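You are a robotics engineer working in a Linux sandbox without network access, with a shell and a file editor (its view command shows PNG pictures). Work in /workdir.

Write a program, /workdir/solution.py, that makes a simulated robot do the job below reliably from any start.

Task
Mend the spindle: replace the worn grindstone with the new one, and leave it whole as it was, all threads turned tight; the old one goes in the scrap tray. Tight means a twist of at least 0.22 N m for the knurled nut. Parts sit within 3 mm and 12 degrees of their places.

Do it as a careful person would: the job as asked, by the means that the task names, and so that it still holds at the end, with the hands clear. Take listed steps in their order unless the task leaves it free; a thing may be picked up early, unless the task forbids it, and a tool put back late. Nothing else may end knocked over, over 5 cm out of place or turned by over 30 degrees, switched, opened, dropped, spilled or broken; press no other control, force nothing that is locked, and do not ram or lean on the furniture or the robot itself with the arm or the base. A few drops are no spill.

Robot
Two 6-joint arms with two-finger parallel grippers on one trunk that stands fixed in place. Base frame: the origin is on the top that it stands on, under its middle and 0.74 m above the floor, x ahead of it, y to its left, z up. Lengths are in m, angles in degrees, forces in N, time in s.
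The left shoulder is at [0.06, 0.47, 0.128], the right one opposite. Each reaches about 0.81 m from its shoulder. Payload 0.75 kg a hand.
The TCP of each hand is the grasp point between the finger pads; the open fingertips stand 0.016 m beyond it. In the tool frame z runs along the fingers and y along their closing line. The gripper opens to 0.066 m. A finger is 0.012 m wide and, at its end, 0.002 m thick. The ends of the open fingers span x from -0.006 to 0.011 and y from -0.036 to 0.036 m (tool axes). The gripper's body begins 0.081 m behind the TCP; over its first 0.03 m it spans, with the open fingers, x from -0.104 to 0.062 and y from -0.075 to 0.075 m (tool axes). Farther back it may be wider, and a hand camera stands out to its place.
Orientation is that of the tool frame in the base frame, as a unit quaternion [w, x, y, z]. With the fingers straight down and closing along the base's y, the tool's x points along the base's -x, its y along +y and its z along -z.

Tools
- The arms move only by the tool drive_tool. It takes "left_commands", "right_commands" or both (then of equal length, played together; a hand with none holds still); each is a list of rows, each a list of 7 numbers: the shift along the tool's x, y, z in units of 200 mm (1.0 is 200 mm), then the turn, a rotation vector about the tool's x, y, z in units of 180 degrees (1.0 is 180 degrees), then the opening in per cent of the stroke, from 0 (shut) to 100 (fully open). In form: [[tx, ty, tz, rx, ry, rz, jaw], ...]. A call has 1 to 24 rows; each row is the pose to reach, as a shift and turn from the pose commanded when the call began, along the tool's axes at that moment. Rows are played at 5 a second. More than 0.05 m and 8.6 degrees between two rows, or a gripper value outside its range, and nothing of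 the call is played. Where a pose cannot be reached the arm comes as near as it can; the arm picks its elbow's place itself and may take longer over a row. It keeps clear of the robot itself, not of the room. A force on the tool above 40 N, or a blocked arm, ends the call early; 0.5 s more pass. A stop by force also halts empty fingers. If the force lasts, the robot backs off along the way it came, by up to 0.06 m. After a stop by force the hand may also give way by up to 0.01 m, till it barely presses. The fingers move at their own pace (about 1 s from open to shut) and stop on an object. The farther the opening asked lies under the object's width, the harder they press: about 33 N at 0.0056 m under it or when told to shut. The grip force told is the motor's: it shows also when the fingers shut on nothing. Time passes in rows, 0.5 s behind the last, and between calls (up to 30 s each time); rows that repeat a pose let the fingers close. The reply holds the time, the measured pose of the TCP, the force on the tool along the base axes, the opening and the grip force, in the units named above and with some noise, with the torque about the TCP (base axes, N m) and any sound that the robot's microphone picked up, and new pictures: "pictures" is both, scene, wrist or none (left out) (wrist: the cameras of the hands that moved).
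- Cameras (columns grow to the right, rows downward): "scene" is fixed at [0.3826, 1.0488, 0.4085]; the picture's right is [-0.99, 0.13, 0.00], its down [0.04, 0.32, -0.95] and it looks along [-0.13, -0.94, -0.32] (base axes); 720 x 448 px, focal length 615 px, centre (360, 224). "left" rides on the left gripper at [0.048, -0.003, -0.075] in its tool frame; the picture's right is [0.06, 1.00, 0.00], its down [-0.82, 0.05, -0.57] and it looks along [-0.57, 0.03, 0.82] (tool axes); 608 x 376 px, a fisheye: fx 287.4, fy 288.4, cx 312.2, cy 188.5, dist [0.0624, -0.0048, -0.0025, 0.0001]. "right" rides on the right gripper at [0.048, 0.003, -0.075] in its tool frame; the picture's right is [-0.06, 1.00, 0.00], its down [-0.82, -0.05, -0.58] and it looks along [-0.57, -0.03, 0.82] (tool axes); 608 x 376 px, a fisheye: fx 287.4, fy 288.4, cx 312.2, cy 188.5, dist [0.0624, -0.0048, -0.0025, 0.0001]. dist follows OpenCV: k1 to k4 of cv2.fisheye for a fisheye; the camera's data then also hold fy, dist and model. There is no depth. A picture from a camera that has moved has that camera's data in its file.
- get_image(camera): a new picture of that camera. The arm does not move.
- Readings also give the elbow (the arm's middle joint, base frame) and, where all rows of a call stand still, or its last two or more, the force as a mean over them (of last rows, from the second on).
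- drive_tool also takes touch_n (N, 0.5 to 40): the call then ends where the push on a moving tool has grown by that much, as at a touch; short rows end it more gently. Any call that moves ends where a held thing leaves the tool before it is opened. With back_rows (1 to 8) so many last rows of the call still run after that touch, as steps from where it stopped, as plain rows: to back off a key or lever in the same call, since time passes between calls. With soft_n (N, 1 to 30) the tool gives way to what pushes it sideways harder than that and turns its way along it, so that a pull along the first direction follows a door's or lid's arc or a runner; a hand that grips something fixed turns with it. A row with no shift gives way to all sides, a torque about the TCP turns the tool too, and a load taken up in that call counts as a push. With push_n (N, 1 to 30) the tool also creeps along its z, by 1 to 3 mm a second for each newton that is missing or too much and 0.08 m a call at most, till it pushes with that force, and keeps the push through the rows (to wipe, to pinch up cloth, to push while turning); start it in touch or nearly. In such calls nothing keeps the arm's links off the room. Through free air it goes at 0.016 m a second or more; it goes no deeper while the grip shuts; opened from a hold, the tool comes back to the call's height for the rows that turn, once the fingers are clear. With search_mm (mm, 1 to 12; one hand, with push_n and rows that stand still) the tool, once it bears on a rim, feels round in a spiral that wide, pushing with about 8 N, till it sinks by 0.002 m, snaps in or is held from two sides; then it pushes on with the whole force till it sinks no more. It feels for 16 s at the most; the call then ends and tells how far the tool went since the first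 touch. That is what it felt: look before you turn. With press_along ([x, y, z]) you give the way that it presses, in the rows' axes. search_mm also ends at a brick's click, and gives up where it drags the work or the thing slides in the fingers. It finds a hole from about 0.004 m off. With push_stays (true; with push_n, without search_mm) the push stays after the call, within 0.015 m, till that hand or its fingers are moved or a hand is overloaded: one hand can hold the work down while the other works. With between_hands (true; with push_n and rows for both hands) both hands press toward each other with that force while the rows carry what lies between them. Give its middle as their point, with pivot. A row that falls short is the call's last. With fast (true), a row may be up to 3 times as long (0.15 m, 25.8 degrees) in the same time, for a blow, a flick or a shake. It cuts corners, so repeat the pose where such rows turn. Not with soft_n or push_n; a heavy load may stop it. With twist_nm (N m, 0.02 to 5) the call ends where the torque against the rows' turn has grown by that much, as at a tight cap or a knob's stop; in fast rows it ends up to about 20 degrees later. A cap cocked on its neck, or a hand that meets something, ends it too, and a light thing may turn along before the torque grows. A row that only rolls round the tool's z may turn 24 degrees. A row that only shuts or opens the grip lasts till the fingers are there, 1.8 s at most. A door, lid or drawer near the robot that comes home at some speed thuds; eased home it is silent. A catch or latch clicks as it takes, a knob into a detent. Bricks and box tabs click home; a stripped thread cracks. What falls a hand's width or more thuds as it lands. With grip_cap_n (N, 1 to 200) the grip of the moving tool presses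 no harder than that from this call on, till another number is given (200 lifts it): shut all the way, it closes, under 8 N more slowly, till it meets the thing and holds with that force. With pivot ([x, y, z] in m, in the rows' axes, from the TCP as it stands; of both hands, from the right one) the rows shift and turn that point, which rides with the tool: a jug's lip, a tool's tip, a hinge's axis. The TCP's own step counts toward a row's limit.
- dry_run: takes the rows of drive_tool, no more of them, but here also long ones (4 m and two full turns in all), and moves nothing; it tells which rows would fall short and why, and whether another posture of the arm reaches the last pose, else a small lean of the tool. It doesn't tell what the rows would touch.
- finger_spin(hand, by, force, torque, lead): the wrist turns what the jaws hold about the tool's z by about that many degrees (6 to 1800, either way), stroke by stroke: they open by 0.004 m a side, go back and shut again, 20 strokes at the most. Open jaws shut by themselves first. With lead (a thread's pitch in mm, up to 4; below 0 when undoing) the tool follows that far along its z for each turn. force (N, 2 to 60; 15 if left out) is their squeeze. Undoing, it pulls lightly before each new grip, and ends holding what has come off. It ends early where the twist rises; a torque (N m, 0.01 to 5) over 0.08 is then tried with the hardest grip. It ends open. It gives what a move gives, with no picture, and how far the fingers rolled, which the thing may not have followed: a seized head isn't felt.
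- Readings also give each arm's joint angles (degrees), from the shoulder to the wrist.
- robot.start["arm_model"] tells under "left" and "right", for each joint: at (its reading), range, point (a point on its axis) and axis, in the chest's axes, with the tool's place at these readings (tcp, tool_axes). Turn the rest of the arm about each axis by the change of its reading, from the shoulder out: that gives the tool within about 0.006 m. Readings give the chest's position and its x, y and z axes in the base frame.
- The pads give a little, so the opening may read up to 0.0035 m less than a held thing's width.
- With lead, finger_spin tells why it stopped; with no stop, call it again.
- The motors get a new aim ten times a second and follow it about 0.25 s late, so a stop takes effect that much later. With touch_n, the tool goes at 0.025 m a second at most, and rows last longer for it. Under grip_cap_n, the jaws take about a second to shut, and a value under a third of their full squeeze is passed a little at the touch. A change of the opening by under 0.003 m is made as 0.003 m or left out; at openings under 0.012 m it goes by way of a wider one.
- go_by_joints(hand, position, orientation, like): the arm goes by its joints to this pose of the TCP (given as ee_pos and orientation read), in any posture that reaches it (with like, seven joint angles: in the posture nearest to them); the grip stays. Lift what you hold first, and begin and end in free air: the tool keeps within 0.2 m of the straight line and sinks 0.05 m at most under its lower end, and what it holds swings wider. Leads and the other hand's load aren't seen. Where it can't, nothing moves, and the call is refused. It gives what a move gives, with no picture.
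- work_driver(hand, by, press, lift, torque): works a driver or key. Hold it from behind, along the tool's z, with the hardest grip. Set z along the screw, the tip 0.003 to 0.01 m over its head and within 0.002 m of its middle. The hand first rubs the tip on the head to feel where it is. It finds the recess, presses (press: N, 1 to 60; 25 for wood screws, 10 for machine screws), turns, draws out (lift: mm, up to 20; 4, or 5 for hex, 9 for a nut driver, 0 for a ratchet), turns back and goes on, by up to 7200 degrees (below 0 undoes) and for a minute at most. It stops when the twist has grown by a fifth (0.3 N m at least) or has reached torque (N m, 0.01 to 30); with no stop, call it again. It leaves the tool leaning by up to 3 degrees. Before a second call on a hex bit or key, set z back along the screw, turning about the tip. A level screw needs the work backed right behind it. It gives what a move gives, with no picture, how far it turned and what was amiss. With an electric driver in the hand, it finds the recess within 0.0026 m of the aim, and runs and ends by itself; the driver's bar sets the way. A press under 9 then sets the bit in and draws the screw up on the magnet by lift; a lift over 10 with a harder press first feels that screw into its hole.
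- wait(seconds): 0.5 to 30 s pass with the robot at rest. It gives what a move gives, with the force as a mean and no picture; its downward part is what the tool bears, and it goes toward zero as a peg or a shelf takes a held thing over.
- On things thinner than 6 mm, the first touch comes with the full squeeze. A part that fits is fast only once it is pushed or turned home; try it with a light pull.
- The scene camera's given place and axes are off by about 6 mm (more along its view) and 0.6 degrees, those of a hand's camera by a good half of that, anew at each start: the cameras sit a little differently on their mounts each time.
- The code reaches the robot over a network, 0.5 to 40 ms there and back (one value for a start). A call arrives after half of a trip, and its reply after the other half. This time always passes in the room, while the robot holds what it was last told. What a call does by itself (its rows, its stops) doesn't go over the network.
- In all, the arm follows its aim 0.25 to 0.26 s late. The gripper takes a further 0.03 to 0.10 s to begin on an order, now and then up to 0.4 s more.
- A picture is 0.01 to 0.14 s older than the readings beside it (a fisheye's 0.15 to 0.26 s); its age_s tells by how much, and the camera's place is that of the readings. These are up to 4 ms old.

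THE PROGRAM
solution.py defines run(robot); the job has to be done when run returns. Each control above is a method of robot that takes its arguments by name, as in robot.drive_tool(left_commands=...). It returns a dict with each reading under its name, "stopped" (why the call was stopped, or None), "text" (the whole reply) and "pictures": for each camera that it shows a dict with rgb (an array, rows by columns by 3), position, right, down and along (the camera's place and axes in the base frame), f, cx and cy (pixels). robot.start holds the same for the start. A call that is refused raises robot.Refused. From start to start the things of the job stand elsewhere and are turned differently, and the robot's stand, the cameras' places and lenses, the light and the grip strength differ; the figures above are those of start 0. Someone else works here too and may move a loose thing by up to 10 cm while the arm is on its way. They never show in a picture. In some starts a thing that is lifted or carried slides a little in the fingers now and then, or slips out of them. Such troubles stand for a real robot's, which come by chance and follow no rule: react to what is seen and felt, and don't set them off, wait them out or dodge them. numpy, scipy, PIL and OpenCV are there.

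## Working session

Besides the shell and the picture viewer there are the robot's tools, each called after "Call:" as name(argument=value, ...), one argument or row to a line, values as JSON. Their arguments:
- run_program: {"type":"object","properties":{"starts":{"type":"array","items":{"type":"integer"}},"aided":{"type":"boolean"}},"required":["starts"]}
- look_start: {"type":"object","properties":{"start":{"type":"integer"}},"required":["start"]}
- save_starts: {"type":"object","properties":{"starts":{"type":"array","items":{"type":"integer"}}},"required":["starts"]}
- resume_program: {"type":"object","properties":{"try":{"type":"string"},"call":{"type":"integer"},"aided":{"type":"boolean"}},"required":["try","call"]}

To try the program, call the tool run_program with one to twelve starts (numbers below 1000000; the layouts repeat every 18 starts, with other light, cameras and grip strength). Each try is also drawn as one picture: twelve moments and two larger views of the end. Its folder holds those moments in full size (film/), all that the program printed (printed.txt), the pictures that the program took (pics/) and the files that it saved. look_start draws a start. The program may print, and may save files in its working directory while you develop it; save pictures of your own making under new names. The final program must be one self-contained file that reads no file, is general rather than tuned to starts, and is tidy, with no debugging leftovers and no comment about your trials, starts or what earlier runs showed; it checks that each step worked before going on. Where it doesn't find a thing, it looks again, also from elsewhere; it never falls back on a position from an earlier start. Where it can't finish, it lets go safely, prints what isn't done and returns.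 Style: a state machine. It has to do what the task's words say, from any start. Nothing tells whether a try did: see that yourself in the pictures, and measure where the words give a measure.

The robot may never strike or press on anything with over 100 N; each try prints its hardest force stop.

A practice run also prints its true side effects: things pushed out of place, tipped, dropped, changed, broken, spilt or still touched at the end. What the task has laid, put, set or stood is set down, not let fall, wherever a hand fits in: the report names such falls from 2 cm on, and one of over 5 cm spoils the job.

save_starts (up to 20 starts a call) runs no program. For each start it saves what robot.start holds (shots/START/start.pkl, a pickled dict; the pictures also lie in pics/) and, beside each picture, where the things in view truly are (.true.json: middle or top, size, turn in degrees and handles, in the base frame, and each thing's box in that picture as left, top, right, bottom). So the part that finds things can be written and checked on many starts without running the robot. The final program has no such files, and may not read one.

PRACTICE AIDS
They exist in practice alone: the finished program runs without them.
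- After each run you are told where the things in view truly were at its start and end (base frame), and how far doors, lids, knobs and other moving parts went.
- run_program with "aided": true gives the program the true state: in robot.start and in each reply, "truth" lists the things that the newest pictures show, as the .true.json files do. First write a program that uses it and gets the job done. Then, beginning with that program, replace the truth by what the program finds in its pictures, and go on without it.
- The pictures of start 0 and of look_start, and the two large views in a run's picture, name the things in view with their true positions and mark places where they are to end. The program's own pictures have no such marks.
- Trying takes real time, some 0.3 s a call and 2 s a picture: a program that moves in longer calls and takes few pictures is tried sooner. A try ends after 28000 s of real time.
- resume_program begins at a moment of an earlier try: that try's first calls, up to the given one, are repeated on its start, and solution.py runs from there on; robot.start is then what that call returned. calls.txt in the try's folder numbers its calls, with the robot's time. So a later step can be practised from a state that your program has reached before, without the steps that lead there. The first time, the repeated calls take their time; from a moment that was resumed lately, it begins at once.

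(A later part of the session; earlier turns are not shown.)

```bash
cd /workdir; cat dev/src/d_arm.py dev/src/e_room.py
```

```text
# ---------------------------------------------------------------------------------------- arm

ROW_TURN = 8.0                  # the most that a plain row may turn
SWING_INWARD = 76.7             # farther toward the middle, the arm would meet the trunk
ELBOW_RANGE = (12, 140)         # short of the stretched arm, and of the hand meeting the shoulder
PLAY = np.radians([0.3, 0.7, 0.75, 0.25, 0.4, 0.15])    # lost motion where a joint reverses


class Arm:
    """One arm.  Its poses are true ones: the readings corrected by the learnt joint offsets."""

    def __init__(self, robot, side):
        self.robot, self.side, self.reading = robot, side, robot.start
        self.sign = 1 if side == 'left' else -1
        model = robot.start['arm_model'][side]
        self.shoulder = np.add(robot.start['chest position'], model['point'][1])
        self.limits = np.radians(np.delete(model['range'], 2, axis=0))
        self.limits[0] = np.sort(self.sign * np.radians([-SWING_INWARD, 100]))
        self.limits[2] = ELBOW_BEND + np.radians(ELBOW_RANGE)
        self.rest_pose = hand_pose([0.3, 0.42 * self.sign, 0.325], 0, 0)
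        self.given_mount = inverse(self.read_pose()) @ camera_pose(robot.start['pictures'][side])
        self.mount = self.given_mount
        self.tint = camera_tint(robot.start['pictures'][side])
        self.offsets = np.zeros(6)
        self.aim = self.read_joints()
        self.slack = np.zeros(6)    # where each joint's aim stands within its play
        self.opening = FULL_OPENING
        self.load = None            # the part in the hand
        self.hold = np.eye(4)       # and its pose in the tool frame

    def read(self, name):
        return self.reading[f'{self.side}_{name}']

    def read_pose(self):
        w, x, y, z = self.read('orientation')
        return frame(Rotation.from_quat([x, y, z, w]).as_matrix(), np.array(self.read('ee_pos')))

    def read_joints(self):
        return joints_of(self.shoulder, self.read_pose())

    def pose(self):
        return pose_of(self.shoulder, self.read_joints() + self.offsets)

    def height(self):
        return self.pose()[2, 3]

    def load_pose(self):
        return self.pose() @ self.hold

    def holds_askew(self):
        """Whether the load was taken up lying, so that the hand must lean far to stand it up."""
        return not LEANS[0] - 5 < lean_of(inverse(self.hold)) < LEANS[-1] + 3

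    def twist(self):
        """The torque on the tool about its own axis."""
        return np.dot(self.read('ft_torque'), self.read_pose()[:3, 2])

    def joints_for(self, pose):
        return joints_of(self.shoulder, pose) - self.offsets

    def leeway(self, q):
        """Degrees to the nearest joint limit."""
        return np.degrees(np.minimum(q - self.limits[:, 0], self.limits[:, 1] - q).min(axis=-1))

    def drive(self, aims, **options):
        """Play a row for each set of joint aims.  Returns whether a twist or a hole ended it."""
        poses = pose_of(self.shoulder, np.asarray(aims))
        while len(poses):
            base = inverse(pose_of(self.shoulder, self.aim))
            steps = np.array([step_of(base @ pose) for pose in poses[:24]])
            steps = steps[np.cumsum(np.linalg.norm(steps[:, :3], axis=1) > 2.8) == 0]
            rows = np.c_[steps[:, 3:] / 0.2, steps[:, :3] / np.pi,
                         np.full(len(steps), 100 * self.opening / FULL_OPENING)]
            options[f'{self.side}_commands'] = rows.tolist()
            self.reading = self.robot.drive_tool(**options)
            end, poses = poses[len(steps) - 1], poses[len(steps):]
            stop, miss = self.reading['stopped'], np.linalg.norm((self.read_pose() - end)[:3, 3])
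            if not stop and 'out of reach' in self.reading['text'] and miss > 0.025:
                stop = 'out of reach'
            if stop:
                self.aim, self.slack = self.read_joints(), np.zeros(6)
                if 'torque grew' in stop or 'it sank' in stop:
                    return True
                raise Setback(f'the {self.side} arm did not get there: {stop}')
            self.aim = joints_of(self.shoulder, end)
        return False

    def follow(self, path, pace=0.035, turn=ROW_TURN, rest=0, **options):
        """Make the joints read as a path says, by `pace` metres and `turn` degrees a row.

        The aims lead by as much as the joints trail now, and take up the play at reversals."""
        trail, corners = self.aim - self.slack - self.read_joints(), [self.aim]
        for q, change in zip(path, np.diff(np.vstack([self.read_joints(), path]), axis=0)):
            moves = abs(change) > np.radians(0.08)
            self.slack = np.where(moves, np.sign(change) * PLAY / 2, self.slack)
            corners.append(q + trail + self.slack)
        fine = np.linspace(corners[:-1], corners[1:], 12, axis=1).reshape(-1, 6)
        poses = pose_of(self.shoulder, fine)
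        shifts = np.linalg.norm(np.diff(poses[:, :3, 3], axis=0), axis=1)
        turns = angle_between(poses[:-1], poses[1:])
        time = np.r_[0, np.cumsum(np.maximum(shifts / pace, turns / turn) + 1e-9)]
        moments = np.linspace(0, time[-1], int(np.ceil(time[-1])) + 1)[1:]
        rows = np.array([np.interp(moments, time, joint) for joint in fine.T]).T
        if turn > ROW_TURN:
            options['fast'] = True
        return self.drive(np.r_[rows, np.tile(rows[-1], (rest, 1))], **options)

    def move(self, rise, degrees=0.0, axis=np.zeros(3), **options):
        """Raise the tool, and turn it about the vertical through the point `axis`."""
        count = int(max(abs(rise) / 0.01, abs(degrees) / 8)) + 1
        share = np.arange(1, count + 1) / count
        change = upright(axis + np.outer(share, rise * UP), share * degrees) @ upright(-axis)
        path = self.joints_for(change @ self.pose())
        if self.leeway(path).min() < min(0, self.leeway(self.read_joints()) - 0.5):
            raise Setback(f'the {self.side} arm is at the end of its reach')
        return self.follow(path, **options)

    def steer(self, pose):
        """One step toward a pose nearby."""
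        self.follow([0.2 * self.read_joints() + 0.8 * self.joints_for(pose)], pace=0.01)

    def settle(self, pose):
        """Come down to a pose from just above it, till the tool is well centred there."""
        for attempt in range(5):
            for height in (0.01, 0.004, -0.001):
                self.steer(raised(pose, height))
            if distance(self.pose()[:3, 3], pose[:3, 3]) < 0.0007 + 0.0002 * attempt:
                return

    def push(self):
        """The upward force on the tool."""
        return self.read('wrist_force')[2]

    def sink(self, pose, depth):
        """One step down, staying over a pose."""
        self.steer(raised(pose, self.height() - pose[2, 3] - depth))

    def lower(self, pose, push=5.0):
        """Go on down to a pose in short steps.  Returns whether something holds the tool up.

        That shows as a rise of the force by about `push`, or by less if the step falls short."""
        forces = [1.5]
        for _ in range(60):
            height, aim = self.height(), self.aim
            step = min(height - pose[2, 3] + 0.0005, 0.005)
            if step < 0.0017:
                break
            self.sink(pose, step)
            share = np.clip((height - self.height()) / (0.8 * step), 0, 1)
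            if self.push() - max(np.median(forces), 1) > push * (0.6 + share):
                self.drive([aim + share * (self.aim - aim)])
                return True
            forces.append(self.push())
        return False

    def feel_for_hole(self):
        """Rub the load round on what holds it up.  Returns whether it sank in."""
        height, down = self.height(), -self.read_pose()[2, :3]
        self.drive([self.aim] * 2, push_n=7, search_mm=3, press_along=down.tolist())
        return height - self.height() > 0.003

    def press(self, pose, force):
        """Press down at a pose and ease off again.  Returns whether a snap was heard."""
        aim, slack, snapped = self.aim, self.slack, False
        for _ in range(25):
            self.sink(pose, 0.0025 if self.push() < force - 10 else 0.0017)
            snapped = 'snap' in str(self.reading.get('heard'))
            if snapped or self.push() > force:
                break
        self.drive([aim])
        self.slack = slack
        return snapped

    def comes_up(self, pull):
        """Pull lightly at what the fingers grip, and ease off again if it stays."""
        aim, slack, height = self.aim, self.slack, self.height()
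        for _ in range(5):
            self.move(0.003)
            if self.height() - height > 0.0035:
                return True
            if -self.push() > pull:
                break
        self.drive([aim])
        self.slack = slack
        return False

    def set_fingers(self, opening):
        self.opening = opening
        self.drive([self.aim] * 2)

    def grips(self, part):
        return self.opening == 0 and any(-0.004 < self.read('width') - 2 * radius < 0.0025
                                         for radius, _, _ in part.tiers)

    def place_photo(self, photo):
        photo.pose = pose_of(self.shoulder, photo.joints + self.offsets) @ self.mount
        return photo

    def photo_of(self, picture):
        photo = Photo(picture, self.mount, self.tint)
        mask_fingers(photo, self.read('width'))
        photo.joints = joints_of(self.shoulder, camera_pose(picture) @ inverse(self.given_mount))
        return self.place_photo(photo)

    def picture(self):
        return self.robot.get_image(camera=self.side)['pictures'][self.side]

    def photo(self):
        return self.photo_of(self.picture())

    def fit_mount(self, pictures):
        """Find how the camera sits on the hand from the outline of the open fingers."""
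        brightest = np.max([picture['rgb'] for picture in pictures], axis=0)
        photo = Photo(dict(pictures[0], rgb=brightest), self.given_mount)
        fit = align(photo, finger_outline(), np.eye(4), spread(0.25, 0.003), 28, pieces=2)
        if fit.quality() < 0.7:
            raise Setback(f'the {self.side} camera does not show the fingertips')
        self.mount = inverse(fit.pose) @ self.given_mount


class Calibration:
    """Kalman filter for the arms' joint offsets and the spindle's pose, fed with its pictures."""

    def __init__(self, arms, guard):
        self.arms, self.guard = arms, guard
        self.state = np.zeros(15)
        self.cov = np.diag(np.r_[np.radians([0.8, 0.8, 1, 2, 2, 3.5] * 2), 0.04, 0.04, 0.2] ** 2)
        self.last_joints = {}

    def spindle(self, state=None):
        x, y, yaw = (self.state if state is None else state)[12:]
        return upright([x, y, 0], np.degrees(yaw))

    def learn(self, arm, photo, near):
        """Take in a photo that may show the guarded spindle near a point.  Returns if it did."""
        guesses = part_guesses(arm.place_photo(photo), self.guard, near, 0.09, 1)
        if not guesses or guesses[0][0] < 0.15:
            return False
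        guess = plate_guess(photo, guesses[0][1][:3, 3] * [1, 1, 0])
        if not self.last_joints:
            self.state[12:] = *guess[:2, 3], np.radians(heading(guess[:3, 0]))
        own = 6 * self.arms.index(arm) + np.arange(6)
        cov = self.cov.copy()
        moved = np.linalg.norm(photo.joints - self.last_joints.get(arm, photo.joints))
        cov[own, own] += np.radians(0.02 + 0.15 * moved) ** 2

        def seen(state):
            camera = pose_of(arm.shoulder, photo.joints + state[own]) @ arm.mount
            return inverse(camera) @ self.spindle(state)

        slope = np.array([step_of(inverse(seen(self.state)) @ seen(self.state + d)) / 1e-5
                          for d in 1e-5 * np.eye(15)]).T
        prior = slope @ cov @ slope.T + spread(0.05, 0.0002)
        pose = self.spindle()
        start = min((step_of(inverse(pose) @ guess @ upright(np.zeros(3), yaw))
                     for yaw in (0, 180)), key=np.linalg.norm)
        outline = spindle_outline(photo, pose @ nudge(start), self.guard)
        fit = align(photo, outline, pose, prior, search=10, start=start)
        if fit.quality() < 0.55 or fit.match.sum() < 80:
            return False
        gain = cov @ slope.T @ np.linalg.inv(prior)
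        self.state = self.state + gain @ fit.step
        self.cov = cov - gain @ (prior - fit.cov) @ gain.T
        self.last_joints[arm] = photo.joints
        for k, each in enumerate(self.arms):
            each.offsets = self.state[6 * k:6 * k + 6]
        return True


# --------------------------------------------------------------------------------------- room

LINK_RADIUS = 0.035
STOREY = 0.01                       # the step in which heights of ways are tried
BERTH = 0.028                       # the gap that is kept on the way
CLEAR_HEIGHT = SHAFT_TOP + 0.021    # of a carried part's foot over the spindle


@dataclass
class Block:
    """An obstacle: an upright box with rounded corners, or a wedge with its ridge along x."""
    pose: np.ndarray
    radius: float
    top: float
    half: tuple = (0, 0)
    ridge: float = None         # where the wedge is highest, along y

    def gap(self, x, y, z):
        (cos, sin, _), (x0, y0, z0) = self.pose[:3, 0].tolist(), self.pose[:3, 3].tolist()
        x, y, z = x - x0, y - y0, z - z0
        wide, deep = x, y
        if any(self.half):
            x, y = cos * x + sin * y, cos * y - sin * x
            wide, deep = np.maximum(abs(x) - self.half[0], 0), np.maximum(abs(y) - self.half[1], 0)
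        gap = np.maximum(np.sqrt(wide * wide + deep * deep) - self.radius, z - self.top)
        for side in (-1, 1) if self.ridge else ():
            run, rise = self.half[1] - side * self.ridge, self.top
            beyond = (side * rise * (y - self.ridge) + run * (z - rise)) / np.hypot(run, rise)
            gap = np.maximum(gap, beyond - self.radius)
        return gap

    def hull(self, margin):
        rings = [circle(self.radius + margin, z, 12, corner)[:, :3]
                 for corner in CORNERS * self.half for z in (0, min(self.top, 0.2))]
        return apply(self.pose, np.vstack(rings))


def part_blocks(part):
    if part.tumble is None:
        return [Block(part.pose, radius, top) for radius, _, top in part.tiers]
    level = upright(part.middle * [1, 1, 0], heading(part.tumble[:3, 2]))
    points = apply(inverse(level) @ part.tumble, part.hull())
    return [Block(level, 0, points[:, 2].max(), abs(points[:, :2]).max(axis=0))]


def hand_spheres(opening):
    """Middles (in the tool frame) and radii of spheres that cover the hand, the wrist last."""
    fingers = [(PAD_MIDDLE, side * (opening / 2 + out), z, radius) for side in (-1, 1)
               for out, z, radius in ((0.002, 0.01, 0.006), (0.007, -0.008, 0.01),
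                                      (0.012, -0.03, 0.017), (0.018, -0.06, 0.026))]
    body = [(x, y, -0.101, 0.022) for x in (-0.085, -0.02, 0.045) for y in (-0.056, 0, 0.056)]
    back = [(x, y, -0.15, 0.04) for x in (-0.065, 0.035) for y in (-0.035, 0.035)]
    hand = np.array(fingers + body + back + [(0.06, 0, -0.085, 0.028), (0, 0, -WRIST_TO_TCP, 0.05)])
    return hand[:, :3], hand[:, 3]


def arm_spheres(arm, q, opening):
    """Middles and radii of spheres that cover the hand and the arm."""
    middles, radii = hand_spheres(opening)
    middles = apply(pose_of(arm.shoulder, q), middles)
    wrist, elbow = middles[..., -1:, :], elbow_of(arm.shoulder, q)[..., None, :]
    links = (elbow + np.c_[[0, 0.25, 0.5, 0.75]] * (wrist - elbow),
             elbow + np.c_[[0.2, 0.4]] * (arm.shoulder - elbow))
    return np.concatenate([middles, *links], axis=-2), np.r_[radii, [LINK_RADIUS] * 6]


def releases(part, hold):
    """Poses over the origin in which a part that is held askew can be let go, and their costs.

    It is to fall on its foot from there, or else to rest on its rim or head for another grip."""
    leans = wrapped(lean_of(inverse(hold)) + np.arange(0, 360, 2.5))
    leans = leans[abs(leans) < 84]
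    poses = hand_pose(np.zeros(3), 0, leans) @ hold
    poses = part.grounded(upright(-poses[:, :3, 3] - part.height / 2 * poses[:, :3, 2]) @ poses)
    middles, radii = hand_spheres(part.opening)
    spare = (apply(poses @ inverse(hold), middles)[..., 2] - radii)[:, radii > 0.02].min(axis=1)
    tilt = tilt_of(poses)
    costs = np.where(tilt < part.topple, 3 * (tilt / part.topple) ** 2, np.inf)
    for rest, cost in ((part.on_rim, 6), (180, 25)) if part.flat else ():
        costs = np.minimum(costs, cost + ((tilt - rest) / 4) ** 2)
    return poses, np.where(spare > 0.004, costs + (leans / 45) ** 2, np.inf)


class Room:
    """What is known to stand on the table, and how the arms keep clear of it."""

    def __init__(self, arms, parts):
        self.arms, self.parts = arms, parts
        self.spindle = self.tray = self.leaflet = None
        self.ground = LEAFLET_TOP - 0.01    # the hands stay above this till the leaflet is placed
        self.spots = np.zeros((0, 3))       # on bare table

    def stack(self):
        return [part for part in self.parts if part.place == 'spindle']

    def seat(self, part):
        return self.spindle[:3, 3] + part.seat * UP

    def blocks(self, ignoring=()):
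        blocks = [Block(np.eye(4), 0.05, 1.0)]
        for arm in self.arms:
            base = upright(arm.shoulder * [1, 1, 0])
            blocks += [Block(base, 0.1, 0.02), Block(base, 0.075, 0.18)]
        if self.spindle is not None:
            blocks += [Block(self.spindle, 0, PLATE_TOP - 0.003, PLATE_HALF),
                       Block(self.spindle, COLUMN_RADIUS, COLUMN_TOP),
                       Block(self.spindle, 0.008, SHAFT_TOP),
                       Block(self.spindle @ upright([*REST_MIDDLE, 0]), 0, REST_TOP, REST_HALF)]
        if self.tray is not None and 'tray' not in ignoring:
            blocks.append(Block(self.tray, 0, TRAY_RIM, TRAY_HALF))
        if self.leaflet is not None:
            ridge = LEAFLET_TOP / LEAFLET_SLOPE - LEAFLET_HALF[1]
            blocks.append(Block(self.leaflet, 0.005, LEAFLET_TOP, LEAFLET_HALF, ridge))
        for part in self.parts:
            if part.place not in ('hand', 'lost') and part not in ignoring:
                blocks += part_blocks(part)
        return blocks

    def gaps(self, points, ignoring=()):
        x, y, z = np.moveaxis(points, -1, 0).astype(np.float32, order='C')
        return np.min([block.gap(x, y, z) for block in self.blocks(ignoring)], axis=0)

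    def arm_gaps(self, arm, q, opening, ignoring=()):
        middles, radii = arm_spheres(arm, q + arm.offsets, opening)
        lost = [max(part.height, part.width) for part in self.parts if part.place == 'lost']
        ground = np.where(radii == LINK_RADIUS, 0, max([self.ground] + lost))
        over_ground = middles[..., 2] + 0.005 - ground
        return np.minimum(self.gaps(middles, ignoring), over_ground) - radii, radii

    def cost(self, arm, poses, opening=FULL_OPENING, ignoring=()):
        """How awkward tool poses are; infinite where the arm cannot take them."""
        q = arm.joints_for(poses)
        leeway, cost = arm.leeway(q), np.full(poses.shape[:-2], np.inf)
        within = leeway > 1.4
        gaps, radii = self.arm_gaps(arm, q[within], opening, ignoring)
        cramped = (np.maximum(1 - gaps / np.minimum(2 * radii, 0.04), 0) ** 2).sum(axis=-1)
        cost[within] = np.where(gaps.min(axis=-1) > 0, cramped, np.inf)
        return cost + np.maximum(1 - leeway / 6, 0) ** 2 + 0.3 * (q[..., 5] / np.pi) ** 2

    def beneath(self, part, foot):
        """A part, and the things that the fingers have to come near to hold it at a place."""
        things = [part]
        if distance(foot, self.spindle[:3, 3]) < 0.02:
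            things += self.stack()
        if distance(foot, self.tray[:3, 3]) < TRAY_HALF[1]:
            things.append('tray')
        return things

    def handling_cost(self, arm, part, poses, foot):
        """The cost of holding a part that stands at `foot`, and of lifting it from there."""
        ignoring, lean = self.beneath(part, foot), lean_of(poses)
        return ((lean / np.where(lean < 0, 12, 22)) ** 2
                + self.cost(arm, poses, part.opening, ignoring)
                + self.cost(arm, raised(poses, CLEAR_HEIGHT - foot[2]), part.width, ignoring))

    def righting_cost(self, arm, part, grips):
        """The cost of grips on a part that has tumbled, and of standing it up afterward."""
        ignoring = self.beneath(part, part.middle)
        later = [releases(part, inverse(grip) @ part.pose)[1].min() for grip in grips[:, 0]]
        sloping, lean = np.degrees(np.arcsin(grips[..., 2, 1])), lean_of(grips)
        return (np.c_[later] + (sloping / 10) ** 2 + np.where(lean < 43, (lean / 45) ** 2, np.inf)
                + self.cost(arm, grips, FULL_OPENING, ignoring)
                + self.cost(arm, part.approach(grips), FULL_OPENING, ignoring))

    def clearance(self, arm, q):
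        """The least gap that the arm and its load keep, for each set of joint angles."""
        gap = self.arm_gaps(arm, q, arm.read('width'))[0].min(axis=-1)
        if arm.load:
            points = apply(pose_of(arm.shoulder, q + arm.offsets) @ arm.hold, arm.load.hull())
            gap = np.minimum(gap, np.minimum(self.gaps(points), points[..., 2]).min(axis=-1))
        return gap

    def kept_low(self, arm, across, first, last):
        """A way across, sunk as far as there is room, from `first` to `last` storeys below it."""
        drops = STOREY * np.arange(max(first, last) + 1)
        q = arm.joints_for(raised(pose_of(arm.shoulder, across + arm.offsets), -drops[:, None]))
        free = (self.clearance(arm, q[1:]) > BERTH) & (arm.leeway(q[1:]) > 1)
        depth = np.r_[first, np.cumprod(free, axis=0).sum(axis=0)[1:-1], last]
        levels = np.r_[first, np.minimum(depth[:-1], depth[1:]), last]
        return np.vstack([q[np.linspace(a, b, abs(b - a) + 1, dtype=int), k]
                          for k, (a, b) in enumerate(zip(levels, levels[1:]))])

    def travel(self, arm, pose):
        """Take an arm up as far as needed, across, and down to a pose.  A load is kept low.

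        Where the arm cannot rise enough at the ends, the shoulder arches the way across."""
        columns, routes, enough = [], [], 0.018 if arm.load else BERTH
        for end in (arm.pose(), pose):
            q = arm.joints_for(raised(end, np.arange(0, 0.4, STOREY)))
            leeway = arm.leeway(q)
            columns.append((end[2, 3], q[np.cumsum(leeway < min(0.8, leeway[0] - 0.1)) == 0]))
        for arch, level in product((0, 0.2, 0.45), np.arange(0, 0.42, STOREY)):
            up, down = (q[:1 + max(0, round((level - z) / STOREY))] for z, q in columns)
            across = np.linspace(up[-1], down[-1], 40)
            across[:, 1] -= arch * np.sin(np.linspace(0, np.pi, 40))
            gap = self.clearance(arm, across).min()
            routes.append((min(gap, enough) - 0.02 * (level + arch), gap, up, across, down))
            if gap > enough:
                break
        _, gap, up, across, down = max(routes, key=lambda route: route[0])
        if gap < 0.004:
            raise Setback(f'the {arm.side} arm finds no free way')
        if arm.load:
            arm.follow(self.kept_low(arm, across, len(up) - 1, len(down) - 1), pace=0.022, rest=2)
            return
        if len(up) > 1:
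            arm.follow(up[1:], pace=0.02)
        arm.follow(np.r_[across[1:], down[::-1]], rest=2)
```

```bash
cd /workdir; cat dev/src/c_things.py
```

```text
# ------------------------------------------------------------------- the things and their looks

FINGERTIP = 0.016               # beyond the TCP
PAD_MIDDLE = 0.0025             # along the tool's x
FINGER_HALF = 0.005
FULL_OPENING = 0.066
YAWS, LEANS = np.arange(-180, 180, 10), np.arange(-20, 41, 5)   # of the hand
STANDING = 10                   # up to this tilt a part counts as upright
CORNERS = np.array([[-1, -1], [1, -1], [1, 1], [-1, 1]])
PLATE_HALF, PLATE_TOP = np.array([0.0788, 0.0636]), 0.012
SCREW_PLACE = np.array([0.0664, 0.0513])
REST_MIDDLE, REST_HALF, REST_TOP = np.array([0, -0.0465]), np.array([0.0132, 0.0115]), 0.063
COLUMN_RADIUS, COLUMN_TOP = 0.027, 0.061    # the stone lies on it
SHAFT_RADIUS, SHAFT_TOP = 0.006, 0.1115
GUARD_GAP = 59                  # half the angle of its open side
TRAY_HALF, TRAY_RIM, TRAY_FLOOR = np.array([0.065, 0.055]), 0.022, 0.004
LEAFLET_HALF, LEAFLET_TOP, LEAFLET_SLOPE = np.array([0.21, 0.0965]), 0.265, 2.0


@dataclass(eq=False)
class Part:
    """A round part of the spindle.  Its own frame has the origin in the middle of its foot."""
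    name: str
    tiers: tuple                # radius, bottom and top of its cylinders, from the foot up
    rings: tuple                # radius and height of the circles that show from above,
    steps: tuple                # of those that show only on the near side,
    under: tuple                # and of those that show from other sides
    colour: tuple               # colour of its top, and the radius and height at which it shows
    surfaces: tuple             # what tells its tiers from the table however it lies
    bite: float                 # how far the fingertips go below its top
    opening: float              # of the fingers, before they shut on it
    seat: float                 # height of its foot on the spindle
    tilts: tuple                # at which it may come to rest after a fall
    topple: float = 50.0        # from a smaller tilt it falls back on its foot
    on_rim: float = 90.0        # its tilt where it rests on its rim
    faintest: float = 0.22      # the least score of its rings in a photo
    place: str = 'spindle'      # or 'table', 'hand', 'tray', 'lost'
    foot: np.ndarray = field(default_factory=lambda: np.zeros(3))
    yaw: float = 0.0            # the guard is open toward its -y
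    tumble: np.ndarray = None   # its whole pose, where it does not stand upright
    home: np.ndarray = None     # the pose in which it, or the worn stone, sat on the spindle
    stance: np.ndarray = None   # and the pose of the hand that held it there
    relays: int = 0             # how often it was set down for a new grip
    tried: tuple = ()           # the grips with which taking it has failed

    @property
    def radius(self):
        return max(self.tiers)[0]

    @property
    def height(self):
        return self.tiers[-1][2]

    @property
    def width(self):
        return 2 * self.tiers[-1][0]

    @property
    def flat(self):
        return self.height < self.radius

    @property
    def pose(self):
        return upright(self.foot, self.yaw) if self.tumble is None else self.tumble

    @property
    def middle(self):
        return apply(self.pose, [self.height / 2 * UP])[0]

    @property
    def relay_cost(self):
        """What it costs to set it down for a new grip, against the awkwardness of poses."""
        return 8.0 * (1 + 2 * self.relays)

    def put(self, pose):
        """Note the pose in which it has been found or left."""
        self.foot, self.yaw = pose[:3, 3], heading(pose[:3, 0])
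        self.tumble = pose if tilt_of(pose) > STANDING else None

    def outline(self, circles=()):
        circles += self.rings + self.steps
        return np.vstack([circle(radius, z, 16 + int(1500 * radius)) for radius, z in circles])

    def edges(self, eye):
        """All of its outline that shows from a point of its own frame."""
        edges = [self.outline(self.under)]
        for radius, bottom, top in self.tiers:
            cosine = radius / distance(eye, [0, 0])
            for side in (-1, 1) if cosine < 0.7 else ():
                angle = np.radians(heading(eye)) + side * np.arccos(cosine)
                x, y = radius * np.cos(angle), radius * np.sin(angle)
                edges.append(segment([x, y, bottom], [x, y, top], int((top - bottom) / 0.003) + 1))
        return unhidden(np.vstack(edges), eye, self.tiers)

    def hull(self):
        """Points on the rims of its cylinders."""
        return np.vstack([circle(r, z, 16)[:, :3] for r, *ends in self.tiers for z in ends])

    def grounded(self, poses):
        """Poses raised or lowered till it touches the table."""
        return raised(poses, -apply(poses, self.hull())[..., 2].min(axis=-1))

    def rests(self, point, tilt, step):
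        """Poses in which it rests at a tilt over a point, for headings `step` degrees apart."""
        poses = tipped(np.zeros(3), np.arange(0, 360, step if tilt % 180 else 360), tilt)
        return upright(point) @ self.grounded(poses @ upright(-self.height / 2 * UP))

    def grip(self, foot, yaw, lean, bite=None):
        """The tool pose in which the middle of the pads meets it, where it stands upright."""
        tilt = np.radians(lean)
        depth = ((bite or self.bite) - FINGER_HALF * abs(np.sin(tilt))) / 2
        beyond = depth / np.maximum(np.cos(tilt), 0.5)
        pad = np.multiply.outer(FINGERTIP - beyond, UP) + [PAD_MIDDLE, 0, 0]
        return hand_pose(foot + np.multiply.outer(self.height - depth, UP), yaw, lean, pad)

    def over(self, grip):
        """The tool pose from which the fingers come straight down to a grip."""
        return raised(grip, self.bite + 0.006 if self.tumble is None else 0.025)

    def approach(self, grip):
        """The tool pose from which it is first seen on the way to a grip."""
        if self.tumble is None:
            return raised(self.over(grip), 0.04)
        return self.over(grip) @ upright(-0.04 * UP)

    def tumbled_grips(self):
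        """Tool poses for taking it by its higher end, indexed [lean, yaw]."""
        leans = np.c_[span(90 if self.flat else 80, 5)]
        if tilt_of(self.pose) < 105:
            return self.pose @ self.grip(np.zeros(3), YAWS, leans)
        over = tipped(self.height * UP, 0, 180)
        return self.pose @ over @ self.grip(np.zeros(3), YAWS, leans, self.height - 0.003)


def spindle_parts():
    """The stack from the bottom up, and the new stone."""
    circles = (0.029, 0.0201, 0.0067)
    stone = dict(tiers=((0.029, 0, 0.025),), rings=tuple((r, 0.025) for r in circles), steps=(),
                 under=tuple((r, 0) for r in circles), bite=0.018, opening=FULL_OPENING,
                 seat=COLUMN_TOP, tilts=(0, 20, 90))
    return (Part('worn stone', colour=None, surfaces=('speckled',), faintest=0.12, **stone),
            Part('flange', tiers=((0.02, 0, 0.0047), (0.0135, 0.0047, 0.014)),
                 rings=((0.02, 0.0045), (0.0135, 0.0133), (0.0066, 0.014)),
                 steps=((0.0135, 0.0057),), under=((0.02, 0), (0.0066, 0)), colour=None,
                 surfaces=(), bite=0.007, opening=0.036, seat=0.086,
                 tilts=(0, 25, 130, 155, 180), topple=60, on_rim=124),
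            Part('nut', tiers=((0.012, 0, 0.0035), (0.0167, 0.0035, 0.014)),
                 rings=((0.0167, 0.014), (0.0063, 0.014)), steps=(),
                 under=((0.0167, 0.0035), (0.012, 0.0035), (0.012, 0), (0.0063, 0)),
                 colour=('yellow', 0.012, 0.014), surfaces=('yellow', 'yellow'), bite=0.01,
                 opening=0.048, seat=0.1, tilts=(0, 25, 90, 155, 180)),
            Part('guard', tiers=((0.038, 0, 0.112), (0.013, 0.112, 0.135)),
                 rings=((0.0385, 0.1112), (0.013, 0.1336)), steps=((0.013, 0.1172),),
                 under=((0.038, 0),), colour=('red', 0.028, 0.115), surfaces=('red', 'black'),
                 bite=0.0145, opening=0.048, seat=PLATE_TOP, tilts=(0, 25, 55, 80, 90), topple=8),
            Part('new stone', colour=('blue', 0.015, 0.025), surfaces=('pink',), place='lost',
                 **stone))


def finger_corners(width, side):
    """Corners of a finger's end in the tool frame, from its back round the tip to its pad."""
    y = width / 2 + 0.0003
    return np.array([[0.013, y + 0.008, -0.005], [0.0081, y + 0.0016, FINGERTIP],
                     [0.0081, y, FINGERTIP], [-0.002, y, FINGERTIP],
                     [-0.0055, y, -0.005]]) * [1, side, 1]


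def finger_outline():
    edges = []
    for side in (-1, 1):
        corners = finger_corners(FULL_OPENING, side)[::side]
        for a, b in (corners[0:2], corners[3:5], corners[1:3] if side < 0 else corners[2:4]):
            edges.append(segment(a + (b - a) / 10, b - (b - a) / 10, 14, contrast=1))
    return np.vstack(edges)


def mask_fingers(photo, width):
    """Mark the fingers in a photo whose pose is given in the tool frame."""
    height, breadth = photo.free.shape
    for side in (-1, 1):
        corners = finger_corners(width, side)
        corners[[0, 4]] += 2 * (corners[[0, 4]] - corners[[1, 3]])
        edge = photo.pixels(corners)
        border = 0 if side < 0 else breadth
        shape = np.int32(np.r_[edge, [[edge[4, 0], height], [border, height],
                                      [border, min(edge[0, 1], edge[1, 1] + 15)]]])
        cv2.fillPoly(photo.free, [shape], 0)
        cv2.polylines(photo.free, [shape], True, 0, 7)


def mask_part(photo, part, pose):
    shape = cv2.convexHull(np.int32(photo.pixels(apply(pose, part.hull()))))
    cv2.fillPoly(photo.free, [shape], 0)
    cv2.polylines(photo.free, [shape], True, 0, 15)


def unhidden(outline, eye, tiers):
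    """The points of an outline that no cylinder (radius, bottom, top) on its axis hides."""
    points = outline[:, :3]
    sight = eye - points
    nearest = -(points * sight)[:, :2].sum(axis=1) / (sight[:, :2] ** 2).sum(axis=1)
    hidden, own = np.zeros(len(points), bool), distance(points, [0, 0])
    for radius, bottom, top in tiers:
        levels = np.c_[[bottom + 0.0015, top - 0.0015]]
        enter, leave = np.sort((levels - points[:, 2]) / sight[:, 2], axis=0)
        share = np.clip(nearest, np.maximum(enter, 0), leave)
        passing = distance(points + share[:, None] * sight, [0, 0])
        hidden |= (leave > 0) & (passing < np.clip(own - 1e-5, radius - 1e-5, radius + 0.001))
    return outline[~hidden]


def ring_map(photo, points, cell, radii):
    """How well circles of these radii round each point of a level grid lie on edges."""
    pixels = photo.pixels(points)
    across, down = slopes(blur(sample(photo.rgb, pixels), 0.9))
    floor = (2 * photo.grain) ** 2
    weight = photo.shows(pixels) / ((across ** 2 + down ** 2).sum(axis=2) + floor)
    directions = ((across + 1j * down) ** 2).sum(axis=2) * weight
    maps = []
    for radius in radii:
        x, y, _ = np.moveaxis(grid(*[span(radius + 3 * cell, cell)] * 2), -1, 0)
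        band = np.exp(-0.5 * ((np.hypot(x, y) - radius) / max(0.7 * cell, 0.02 * radius)) ** 2)
        kernel = np.complex64(band / band.sum() * np.exp(-2j * np.arctan2(y, x)))
        maps.append(fftconvolve(directions, kernel, 'same').real)
    return maps


def shows_colour(photo, part, poses):
    """Share of the visible top that has the part's colour, or none if the part has none."""
    name, radius, height = part.colour or (None, 0.8 * part.rings[1][0], part.height)
    pixels = photo.pixels(apply(poses, circle(radius, height, 16)[:, :3]))
    rgb, shown = sample(photo.rgb, pixels), photo.shows(pixels)
    if name:
        share = colour_share(rgb, name)
    else:
        share = np.min([1 - colour_share(rgb, other) for other in ('red', 'blue')], axis=0)
    return (share * shown).sum(axis=-1) / np.maximum(shown.sum(axis=-1), 8)


def part_guesses(photo, part, near, reach, count=4):
    """Likely poses of a part that stands at the height of `near`, the best first."""
    cell = np.clip(photo.pixel_size(near + part.height * UP), 0.0006, 0.0014)
    offsets = span(reach + part.radius, cell)
    feet = grid(offsets, offsets) + near
    maps = []
    for height in {z for _, z in part.rings}:
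        maps += ring_map(photo, feet + height * UP, cell, [r for r, z in part.rings if z == height])
    score = np.exp(np.log(np.maximum(maps, 0.03)).mean(axis=0)).astype(np.float32)
    peaks = (score == cv2.dilate(score, np.ones((9, 9)))) & (score > 0.07)
    peaks &= distance(feet, near) <= reach
    if not peaks.any():
        return []
    poses = upright(feet[peaks])
    score = score[peaks] * shows_colour(photo, part, poses)
    return [(score[k], poses[k]) for k in np.argsort(-score)[:count] if score[k] > 0.05]


def fit_part(photo, part, pose, cov, search=0):
    """Refine the pose of a part, with `cov` for its top.  Returns it and a quality up to 1."""
    shaft = ((SHAFT_RADIUS, 0, SHAFT_TOP - pose[2, 3]),) if part.place == 'spindle' else ()
    outline = unhidden(part.outline(), photo.eye(pose), part.tiers + shaft)
    outline[:, 2] -= part.height
    top = upright(part.height * UP)
    fit = align(photo, outline, pose @ top, cov, search)
    pose = fit.pose @ inverse(top)
    radii = np.linalg.norm(outline[:, :2], axis=1)
    weakest = min(fit.quality(np.isclose(radii, radius)) for radius, _ in part.rings)
    colour = min(1, 2 * shows_colour(photo, part, pose[None])[0])
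    return pose, colour * min(1, 2 * fit.shown.mean()) * (2 * fit.quality() + weakest) / 3


def surface_map(photo, surface):
    """1 where a photo shows a kind of surface, -1 where not, and 0 where it shows nothing."""
    grey = photo.rgb.mean(axis=2)
    if surface == 'speckled':
        high, low = (morphed(grey, way, 9) for way in (cv2.MORPH_CLOSE, cv2.MORPH_OPEN))
        share = np.clip(((high - low) / (high + 10) - 0.08) / 0.12, 0, 1) * photo.free
    elif surface == 'black':
        share = np.clip((0.6 - grey / np.median(grey)) / 0.15, 0, 1)
        share -= colour_share(photo.rgb, 'red') * (share - 0.5)
    else:
        colours = ('pink', 'blue') if surface == 'pink' else (surface,)
        share = np.max([colour_share(blur(photo.rgb, 1.2), colour) for colour in colours], axis=0)
    share = morphed(morphed(share, cv2.MORPH_CLOSE, 9), cv2.MORPH_OPEN, 7)
    return (2 * share - 1) * photo.free


def covering(photo, part, pose, point, cell, windows):
    """Shift a pose till its silhouette covers most of maps of the level round a point.

    There is a map for each of the part's tiers.  Returns the cover and the pose."""
    eye, size, play = photo.pose[:3, 3], len(windows[0]), 14
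    sight = apply(pose, part.hull()) - eye
    shadow = eye + sight * (point - eye)[2] / sight[:, 2:]
    corners = np.int32(np.round((shadow - shadow.mean(axis=0))[:, :2] / cell)) + size // 2 - play
    cover = 0
    for window, rims in zip(windows, np.split(corners, len(part.tiers))):
        shape = np.zeros((size - 2 * play,) * 2, np.float32)
        cv2.fillConvexPoly(shape, cv2.convexHull(rims), 1)
        cover = cover + cv2.matchTemplate(window, shape, cv2.TM_CCORR)
    _, best, _, (x, y) = cv2.minMaxLoc(cover)
    shift = point - shadow.mean(axis=0) + cell * np.array([x - play, y - play, 0])
    return best, upright(shift) @ pose


def patch_guesses(photo, part, near, reach):
    """Poses in which a part would cover a patch of its surface, at each of its likely tilts."""
    size = np.cbrt(part.radius ** 2 * part.height)
    cell, half = size / 16, int(28 + 12 * part.height / size)
    points = grid(*[span(reach + half * cell, cell)] * 2, 0.7 * part.radius) + near
    maps = [sample(surface_map(photo, surface), photo.pixels(points), cv2.BORDER_CONSTANT)
            for surface in part.surfaces]
    patches = blur(np.maximum(maps[0], 0), 10) - blur(np.maximum(maps[0], 0), 24)
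    patches[distance(points, near) > reach] = 0
    peaks = np.argwhere((patches == cv2.dilate(patches, np.ones((25, 25)))) & (patches > 0.15))
    for y, x in sorted(peaks.tolist(), key=lambda peak: -patches[tuple(peak)])[:3]:
        windows = [cv2.getRectSubPix(each, (2 * half + 1,) * 2, (x, y)) for each in maps]
        for tilt in part.tilts:
            rests = part.rests(points[y, x] - 0.7 * part.radius * UP, tilt, 10)
            found = [covering(photo, part, pose, points[y, x], cell, windows) for pose in rests]
            covers = np.array([cover for cover, _ in found])
            opposite = np.cos(2 * np.pi * (np.arange(len(found)) - covers.argmax()) / len(found)) < 0
            for k in {covers.argmax(), np.argmax(covers * opposite)}:
                if covers[k] > 100:
                    yield found[k][1]


def fit_lying(photos, part, pose, cov, search=8):
    """Refine any pose of a part in some photos.  Returns it, a quality, and a weight of proof."""
    middle, fits = upright(part.height / 2 * UP), []
    for photo in photos * 2:
        outline = part.edges(photo.eye(pose))
        outline[:, 2] -= part.height / 2
        fits.append(align(photo, outline, pose @ middle, cov, search))
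        pose = fits[-1].pose @ inverse(middle)
        if len(photos) > 1:
            cov = fits[-1].cov + spread([1.5, 1.5, 0.1], 0.003)
    match, shown = (np.concatenate(values) for values in
                    zip(*[(fit.match, fit.shown) for fit in fits[len(photos):]]))
    quality = match.sum() / max(shown.sum(), 0.7 * len(shown))
    return pose, quality, match.sum() - 0.4 * shown.sum()


def find_lying(photos, part, near, reach):
    """Fits of a part that may lie any way up at the height of `near`, the best first."""
    tilts = [tilt for tilt in part.tilts if tilt == 0 or (part.flat and abs(tilt - 90) > 35)]
    guesses = []
    for photo in photos:
        for _, pose in part_guesses(photo, part, near, reach, 2):
            guesses += [rest for tilt in tilts for rest in part.rests(pose[:3, 3], tilt, 90)]
        if part.surfaces:
            guesses += patch_guesses(photo, part, near, reach)
    fits = [fit_lying(photos, part, pose, spread([7, 7, 0.1], 0.005)) for pose in guesses]
    return sorted(fits, key=lambda fit: -fit[2])


def guard_fit(photo, guard, foot, yaws):
    """For each yaw: how well the guard's open side then agrees with the red of its wall."""
    wall = np.array([circle(guard.radius, z, 240)[:, :3] for z in (0.012, 0.024, 0.036)])
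    sight = photo.pose[:2, 3] - foot[:2] - wall[0, :, :2]
    facing = (sight * wall[0, :, :2]).sum(axis=1) / np.linalg.norm(sight, axis=1) / guard.radius
    pixels = photo.pixels(wall + foot)
    red = (2 * sample(colour_share(photo.rgb, 'red'), pixels) - 1) * photo.shows(pixels)
    is_open = abs(wrapped(heading(wall[0]) - np.c_[yaws] + 90)) < GUARD_GAP
    return np.where(is_open, -0.5, 0.5) @ (red.mean(axis=0) * np.maximum(facing - 0.2, 0))


def sides(corners, count):
    """The outlines of a polygon's sides, short of its corners."""
    ends = zip(corners, np.roll(corners, -1, axis=0))
    return [segment(a + (b - a) / 16, b - (b - a) / 16, count) for a, b in ends]


def spindle_outline(photo, pose, guard):
    """What a camera sees of the edges of the spindle's plate and its guard."""
    eye = photo.eye(pose)
    edges = [circle(0.0045, 0.0135, 12, screw, contrast=1) for screw in SCREW_PLACE * CORNERS]
    edges += [side for side in sides(np.c_[PLATE_HALF * CORNERS, np.full(4, PLATE_TOP)], 24)
              if np.cross(side[0, 3:6], eye - side[0, :3])[2] > -0.0035]
    edges.append(guard.outline() + [0, 0, guard.seat, 0, 0, 0, 0])
    return unhidden(np.vstack(edges), eye, np.add(guard.tiers, [0, 0, guard.seat]))


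def plate_guess(photo, axis):
    """The pose of the plate, but for half a turn, from the place of its axis."""
    cell = 0.0015
    offsets = span(0.125, cell)
    pixels = photo.pixels(grid(offsets, offsets, PLATE_TOP) + axis)
    shown = photo.shows(pixels)
    grey = np.log(sample(photo.rgb, pixels).mean(axis=2) + 20)
    spots = np.clip(blur(grey, 5) - blur(grey, 1.5), 0, 0.4) * shown
    edges = [blur(np.tanh(abs(slope) * 30) * shown, 1) for slope in slopes(blur(grey, 1))]
    shifts = grid(span(0.012, cell), span(0.012, cell)).reshape(-1, 3)
    screws, corners = (np.c_[half * CORNERS, np.zeros(4)] for half in (SCREW_PLACE, PLATE_HALF))
    rim = np.vstack(sides(corners, 12))
    best = (-1, None)
    for yaw in range(0, 180, 2):
        poses = upright(shifts, yaw)
        at_screws, at_rim = (apply(poses, p[:, :3])[..., :2] / cell + len(offsets) // 2
                             for p in (screws, rim))
        way = abs(rim[:, 3:6] @ poses[0, :3, :3].T)
        on_edge = sample(edges[0], at_rim) * way[:, 1] + sample(edges[1], at_rim) * way[:, 0]
        score = sample(spots, at_screws).sum(axis=1) + on_edge.mean(axis=1)
        if score.max() > best[0]:
            best = score.max(), upright(axis + shifts[score.argmax()], yaw)
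    return best[1]


def find_tray(photo, near, reach):
    """The tray's pose, and the share of it that was seen."""
    cell = 0.002 + reach / 150
    offsets = span(reach + 0.09, cell)
    points = grid(offsets + near[0], offsets + near[1], TRAY_RIM - 0.004)
    pixels = photo.pixels(points)
    yellow = sample(colour_share(photo.rgb, 'yellow'), pixels)
    evidence = (2 * yellow - 1) * photo.shows(pixels)
    patch = grid(span(0.09, cell), span(0.09, cell))
    aside = 0.1 * distance(points, near) + (distance(points, near) > reach)
    best = (None, -1)
    for yaw in range(0, 180, 6):
        inside = (abs(patch @ about(2, np.radians(yaw)))[..., :2] < TRAY_HALF).all(axis=2)
        score = fftconvolve(evidence, np.float32(inside / inside.sum()), 'same')
        k = np.unravel_index(np.argmax(score - aside), score.shape)
        if score[k] > best[1]:
            best = upright(points[k] * [1, 1, 0], yaw), score[k]
    return best


def print_map(photo, known):
    """1 where a photo shows print on bright paper, -1 where not, 0 over the known things."""
    shown = photo.free.copy()
    for points in known:
        cv2.fillPoly(shown, [cv2.convexHull(np.int32(photo.pixels(points)))], 0)
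    grey = photo.rgb.mean(axis=2)
    bright = 0.6 * np.percentile(grey[shown > 0], 75)
    ink = False
    for size, contrast in ((13, 0.07), (95, 0.3)):
        paper = np.float32(morphed(np.uint8(grey * shown), cv2.MORPH_CLOSE, size))
        ink |= (paper - grey > contrast * paper + 2 * photo.grain) & (paper > bright)
    filled = morphed(morphed(np.uint8(ink * shown), cv2.MORPH_CLOSE, 45), cv2.MORPH_OPEN, 9)
    return blur((2.0 * filled - 1) * shown, 2)


def find_leaflet(photos, spindle, known):
    """The pose of the leaflet's stand, which faces the spindle; None where none is near."""
    (half, depth), top = LEAFLET_HALF, LEAFLET_TOP
    x, z, _ = grid(np.linspace(0.015 - half, half - 0.015, 13),
                   np.linspace(0.012, top - 0.012, 8)).reshape(-1, 3).T
    face = np.c_[x, z / LEAFLET_SLOPE - depth, z]
    around = np.r_[face[:13] - [0, 0.015, 0.012], face[::13] - [0.025, 0, 0],
                   face[12::13] + [0.025, 0, 0]]
    points = np.r_[face, around]
    weights = np.r_[np.ones(len(face)), -np.ones(len(around))] / len(face)
    maps = [print_map(photo, known) for photo in photos]

    def scores(poses):
        total, placed = np.zeros(len(poses)), apply(poses, points)
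        for photo, printed in zip(photos, maps):
            eye = photo.eye(poses) - face.mean(axis=0)
            facing = np.clip(eye @ [0, -LEAFLET_SLOPE, 1] / np.linalg.norm(eye, axis=1), 0, 1)
            seen = sample(printed, photo.pixels(placed), cv2.BORDER_CONSTANT)
            total += facing * (seen @ weights)
        return total

    places = grid(span(0.6, 0.025), span(0.6, 0.025)).reshape(-1, 3)
    places = places[abs(distance(places, [0, 0]) - 0.38) < 0.22]
    poses = np.vstack([upright(places + spindle, heading(places) - 90 + turn)
                       for turn in span(48, 12)])
    for step in (0.012, 0.005):
        best = poses[np.argmax(scores(poses))]
        shifts = grid(span(3 * step, step), span(3 * step, step)).reshape(-1, 3)
        poses = best @ np.vstack([upright(shifts, turn) for turn in span(900 * step, 300 * step)])
    score = scores(poses)
    return poses[np.argmax(score)] if score.max() > 0.3 else None


def bare_table(photos, spindle, points):
    """Which points of a grid some photo shows to be plain table top, like that at the spindle."""
    bare = np.zeros(points.shape[:2], bool)
    for photo in photos:
        pixels = photo.pixels(points)
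        shade = np.log(blur(sample(photo.rgb, pixels), 0.8) + 10)
        plain = photo.shows(pixels) & (np.hypot(*slopes(shade)).max(axis=2) < 0.035)
        plain &= distance(points, photo.pose[:3, 3]) < 1.5 * photo.pose[2, 3]
        near = plain & (abs(distance(points, spindle) - 0.14) < 0.04)
        if near.sum() > 100:
            change = shade - np.median(shade[near], axis=0)
            alike = (np.ptp(change, axis=2) < 0.05) & (abs(change.mean(axis=2)) < 0.3)
            bare |= plain & alike
    return bare
```

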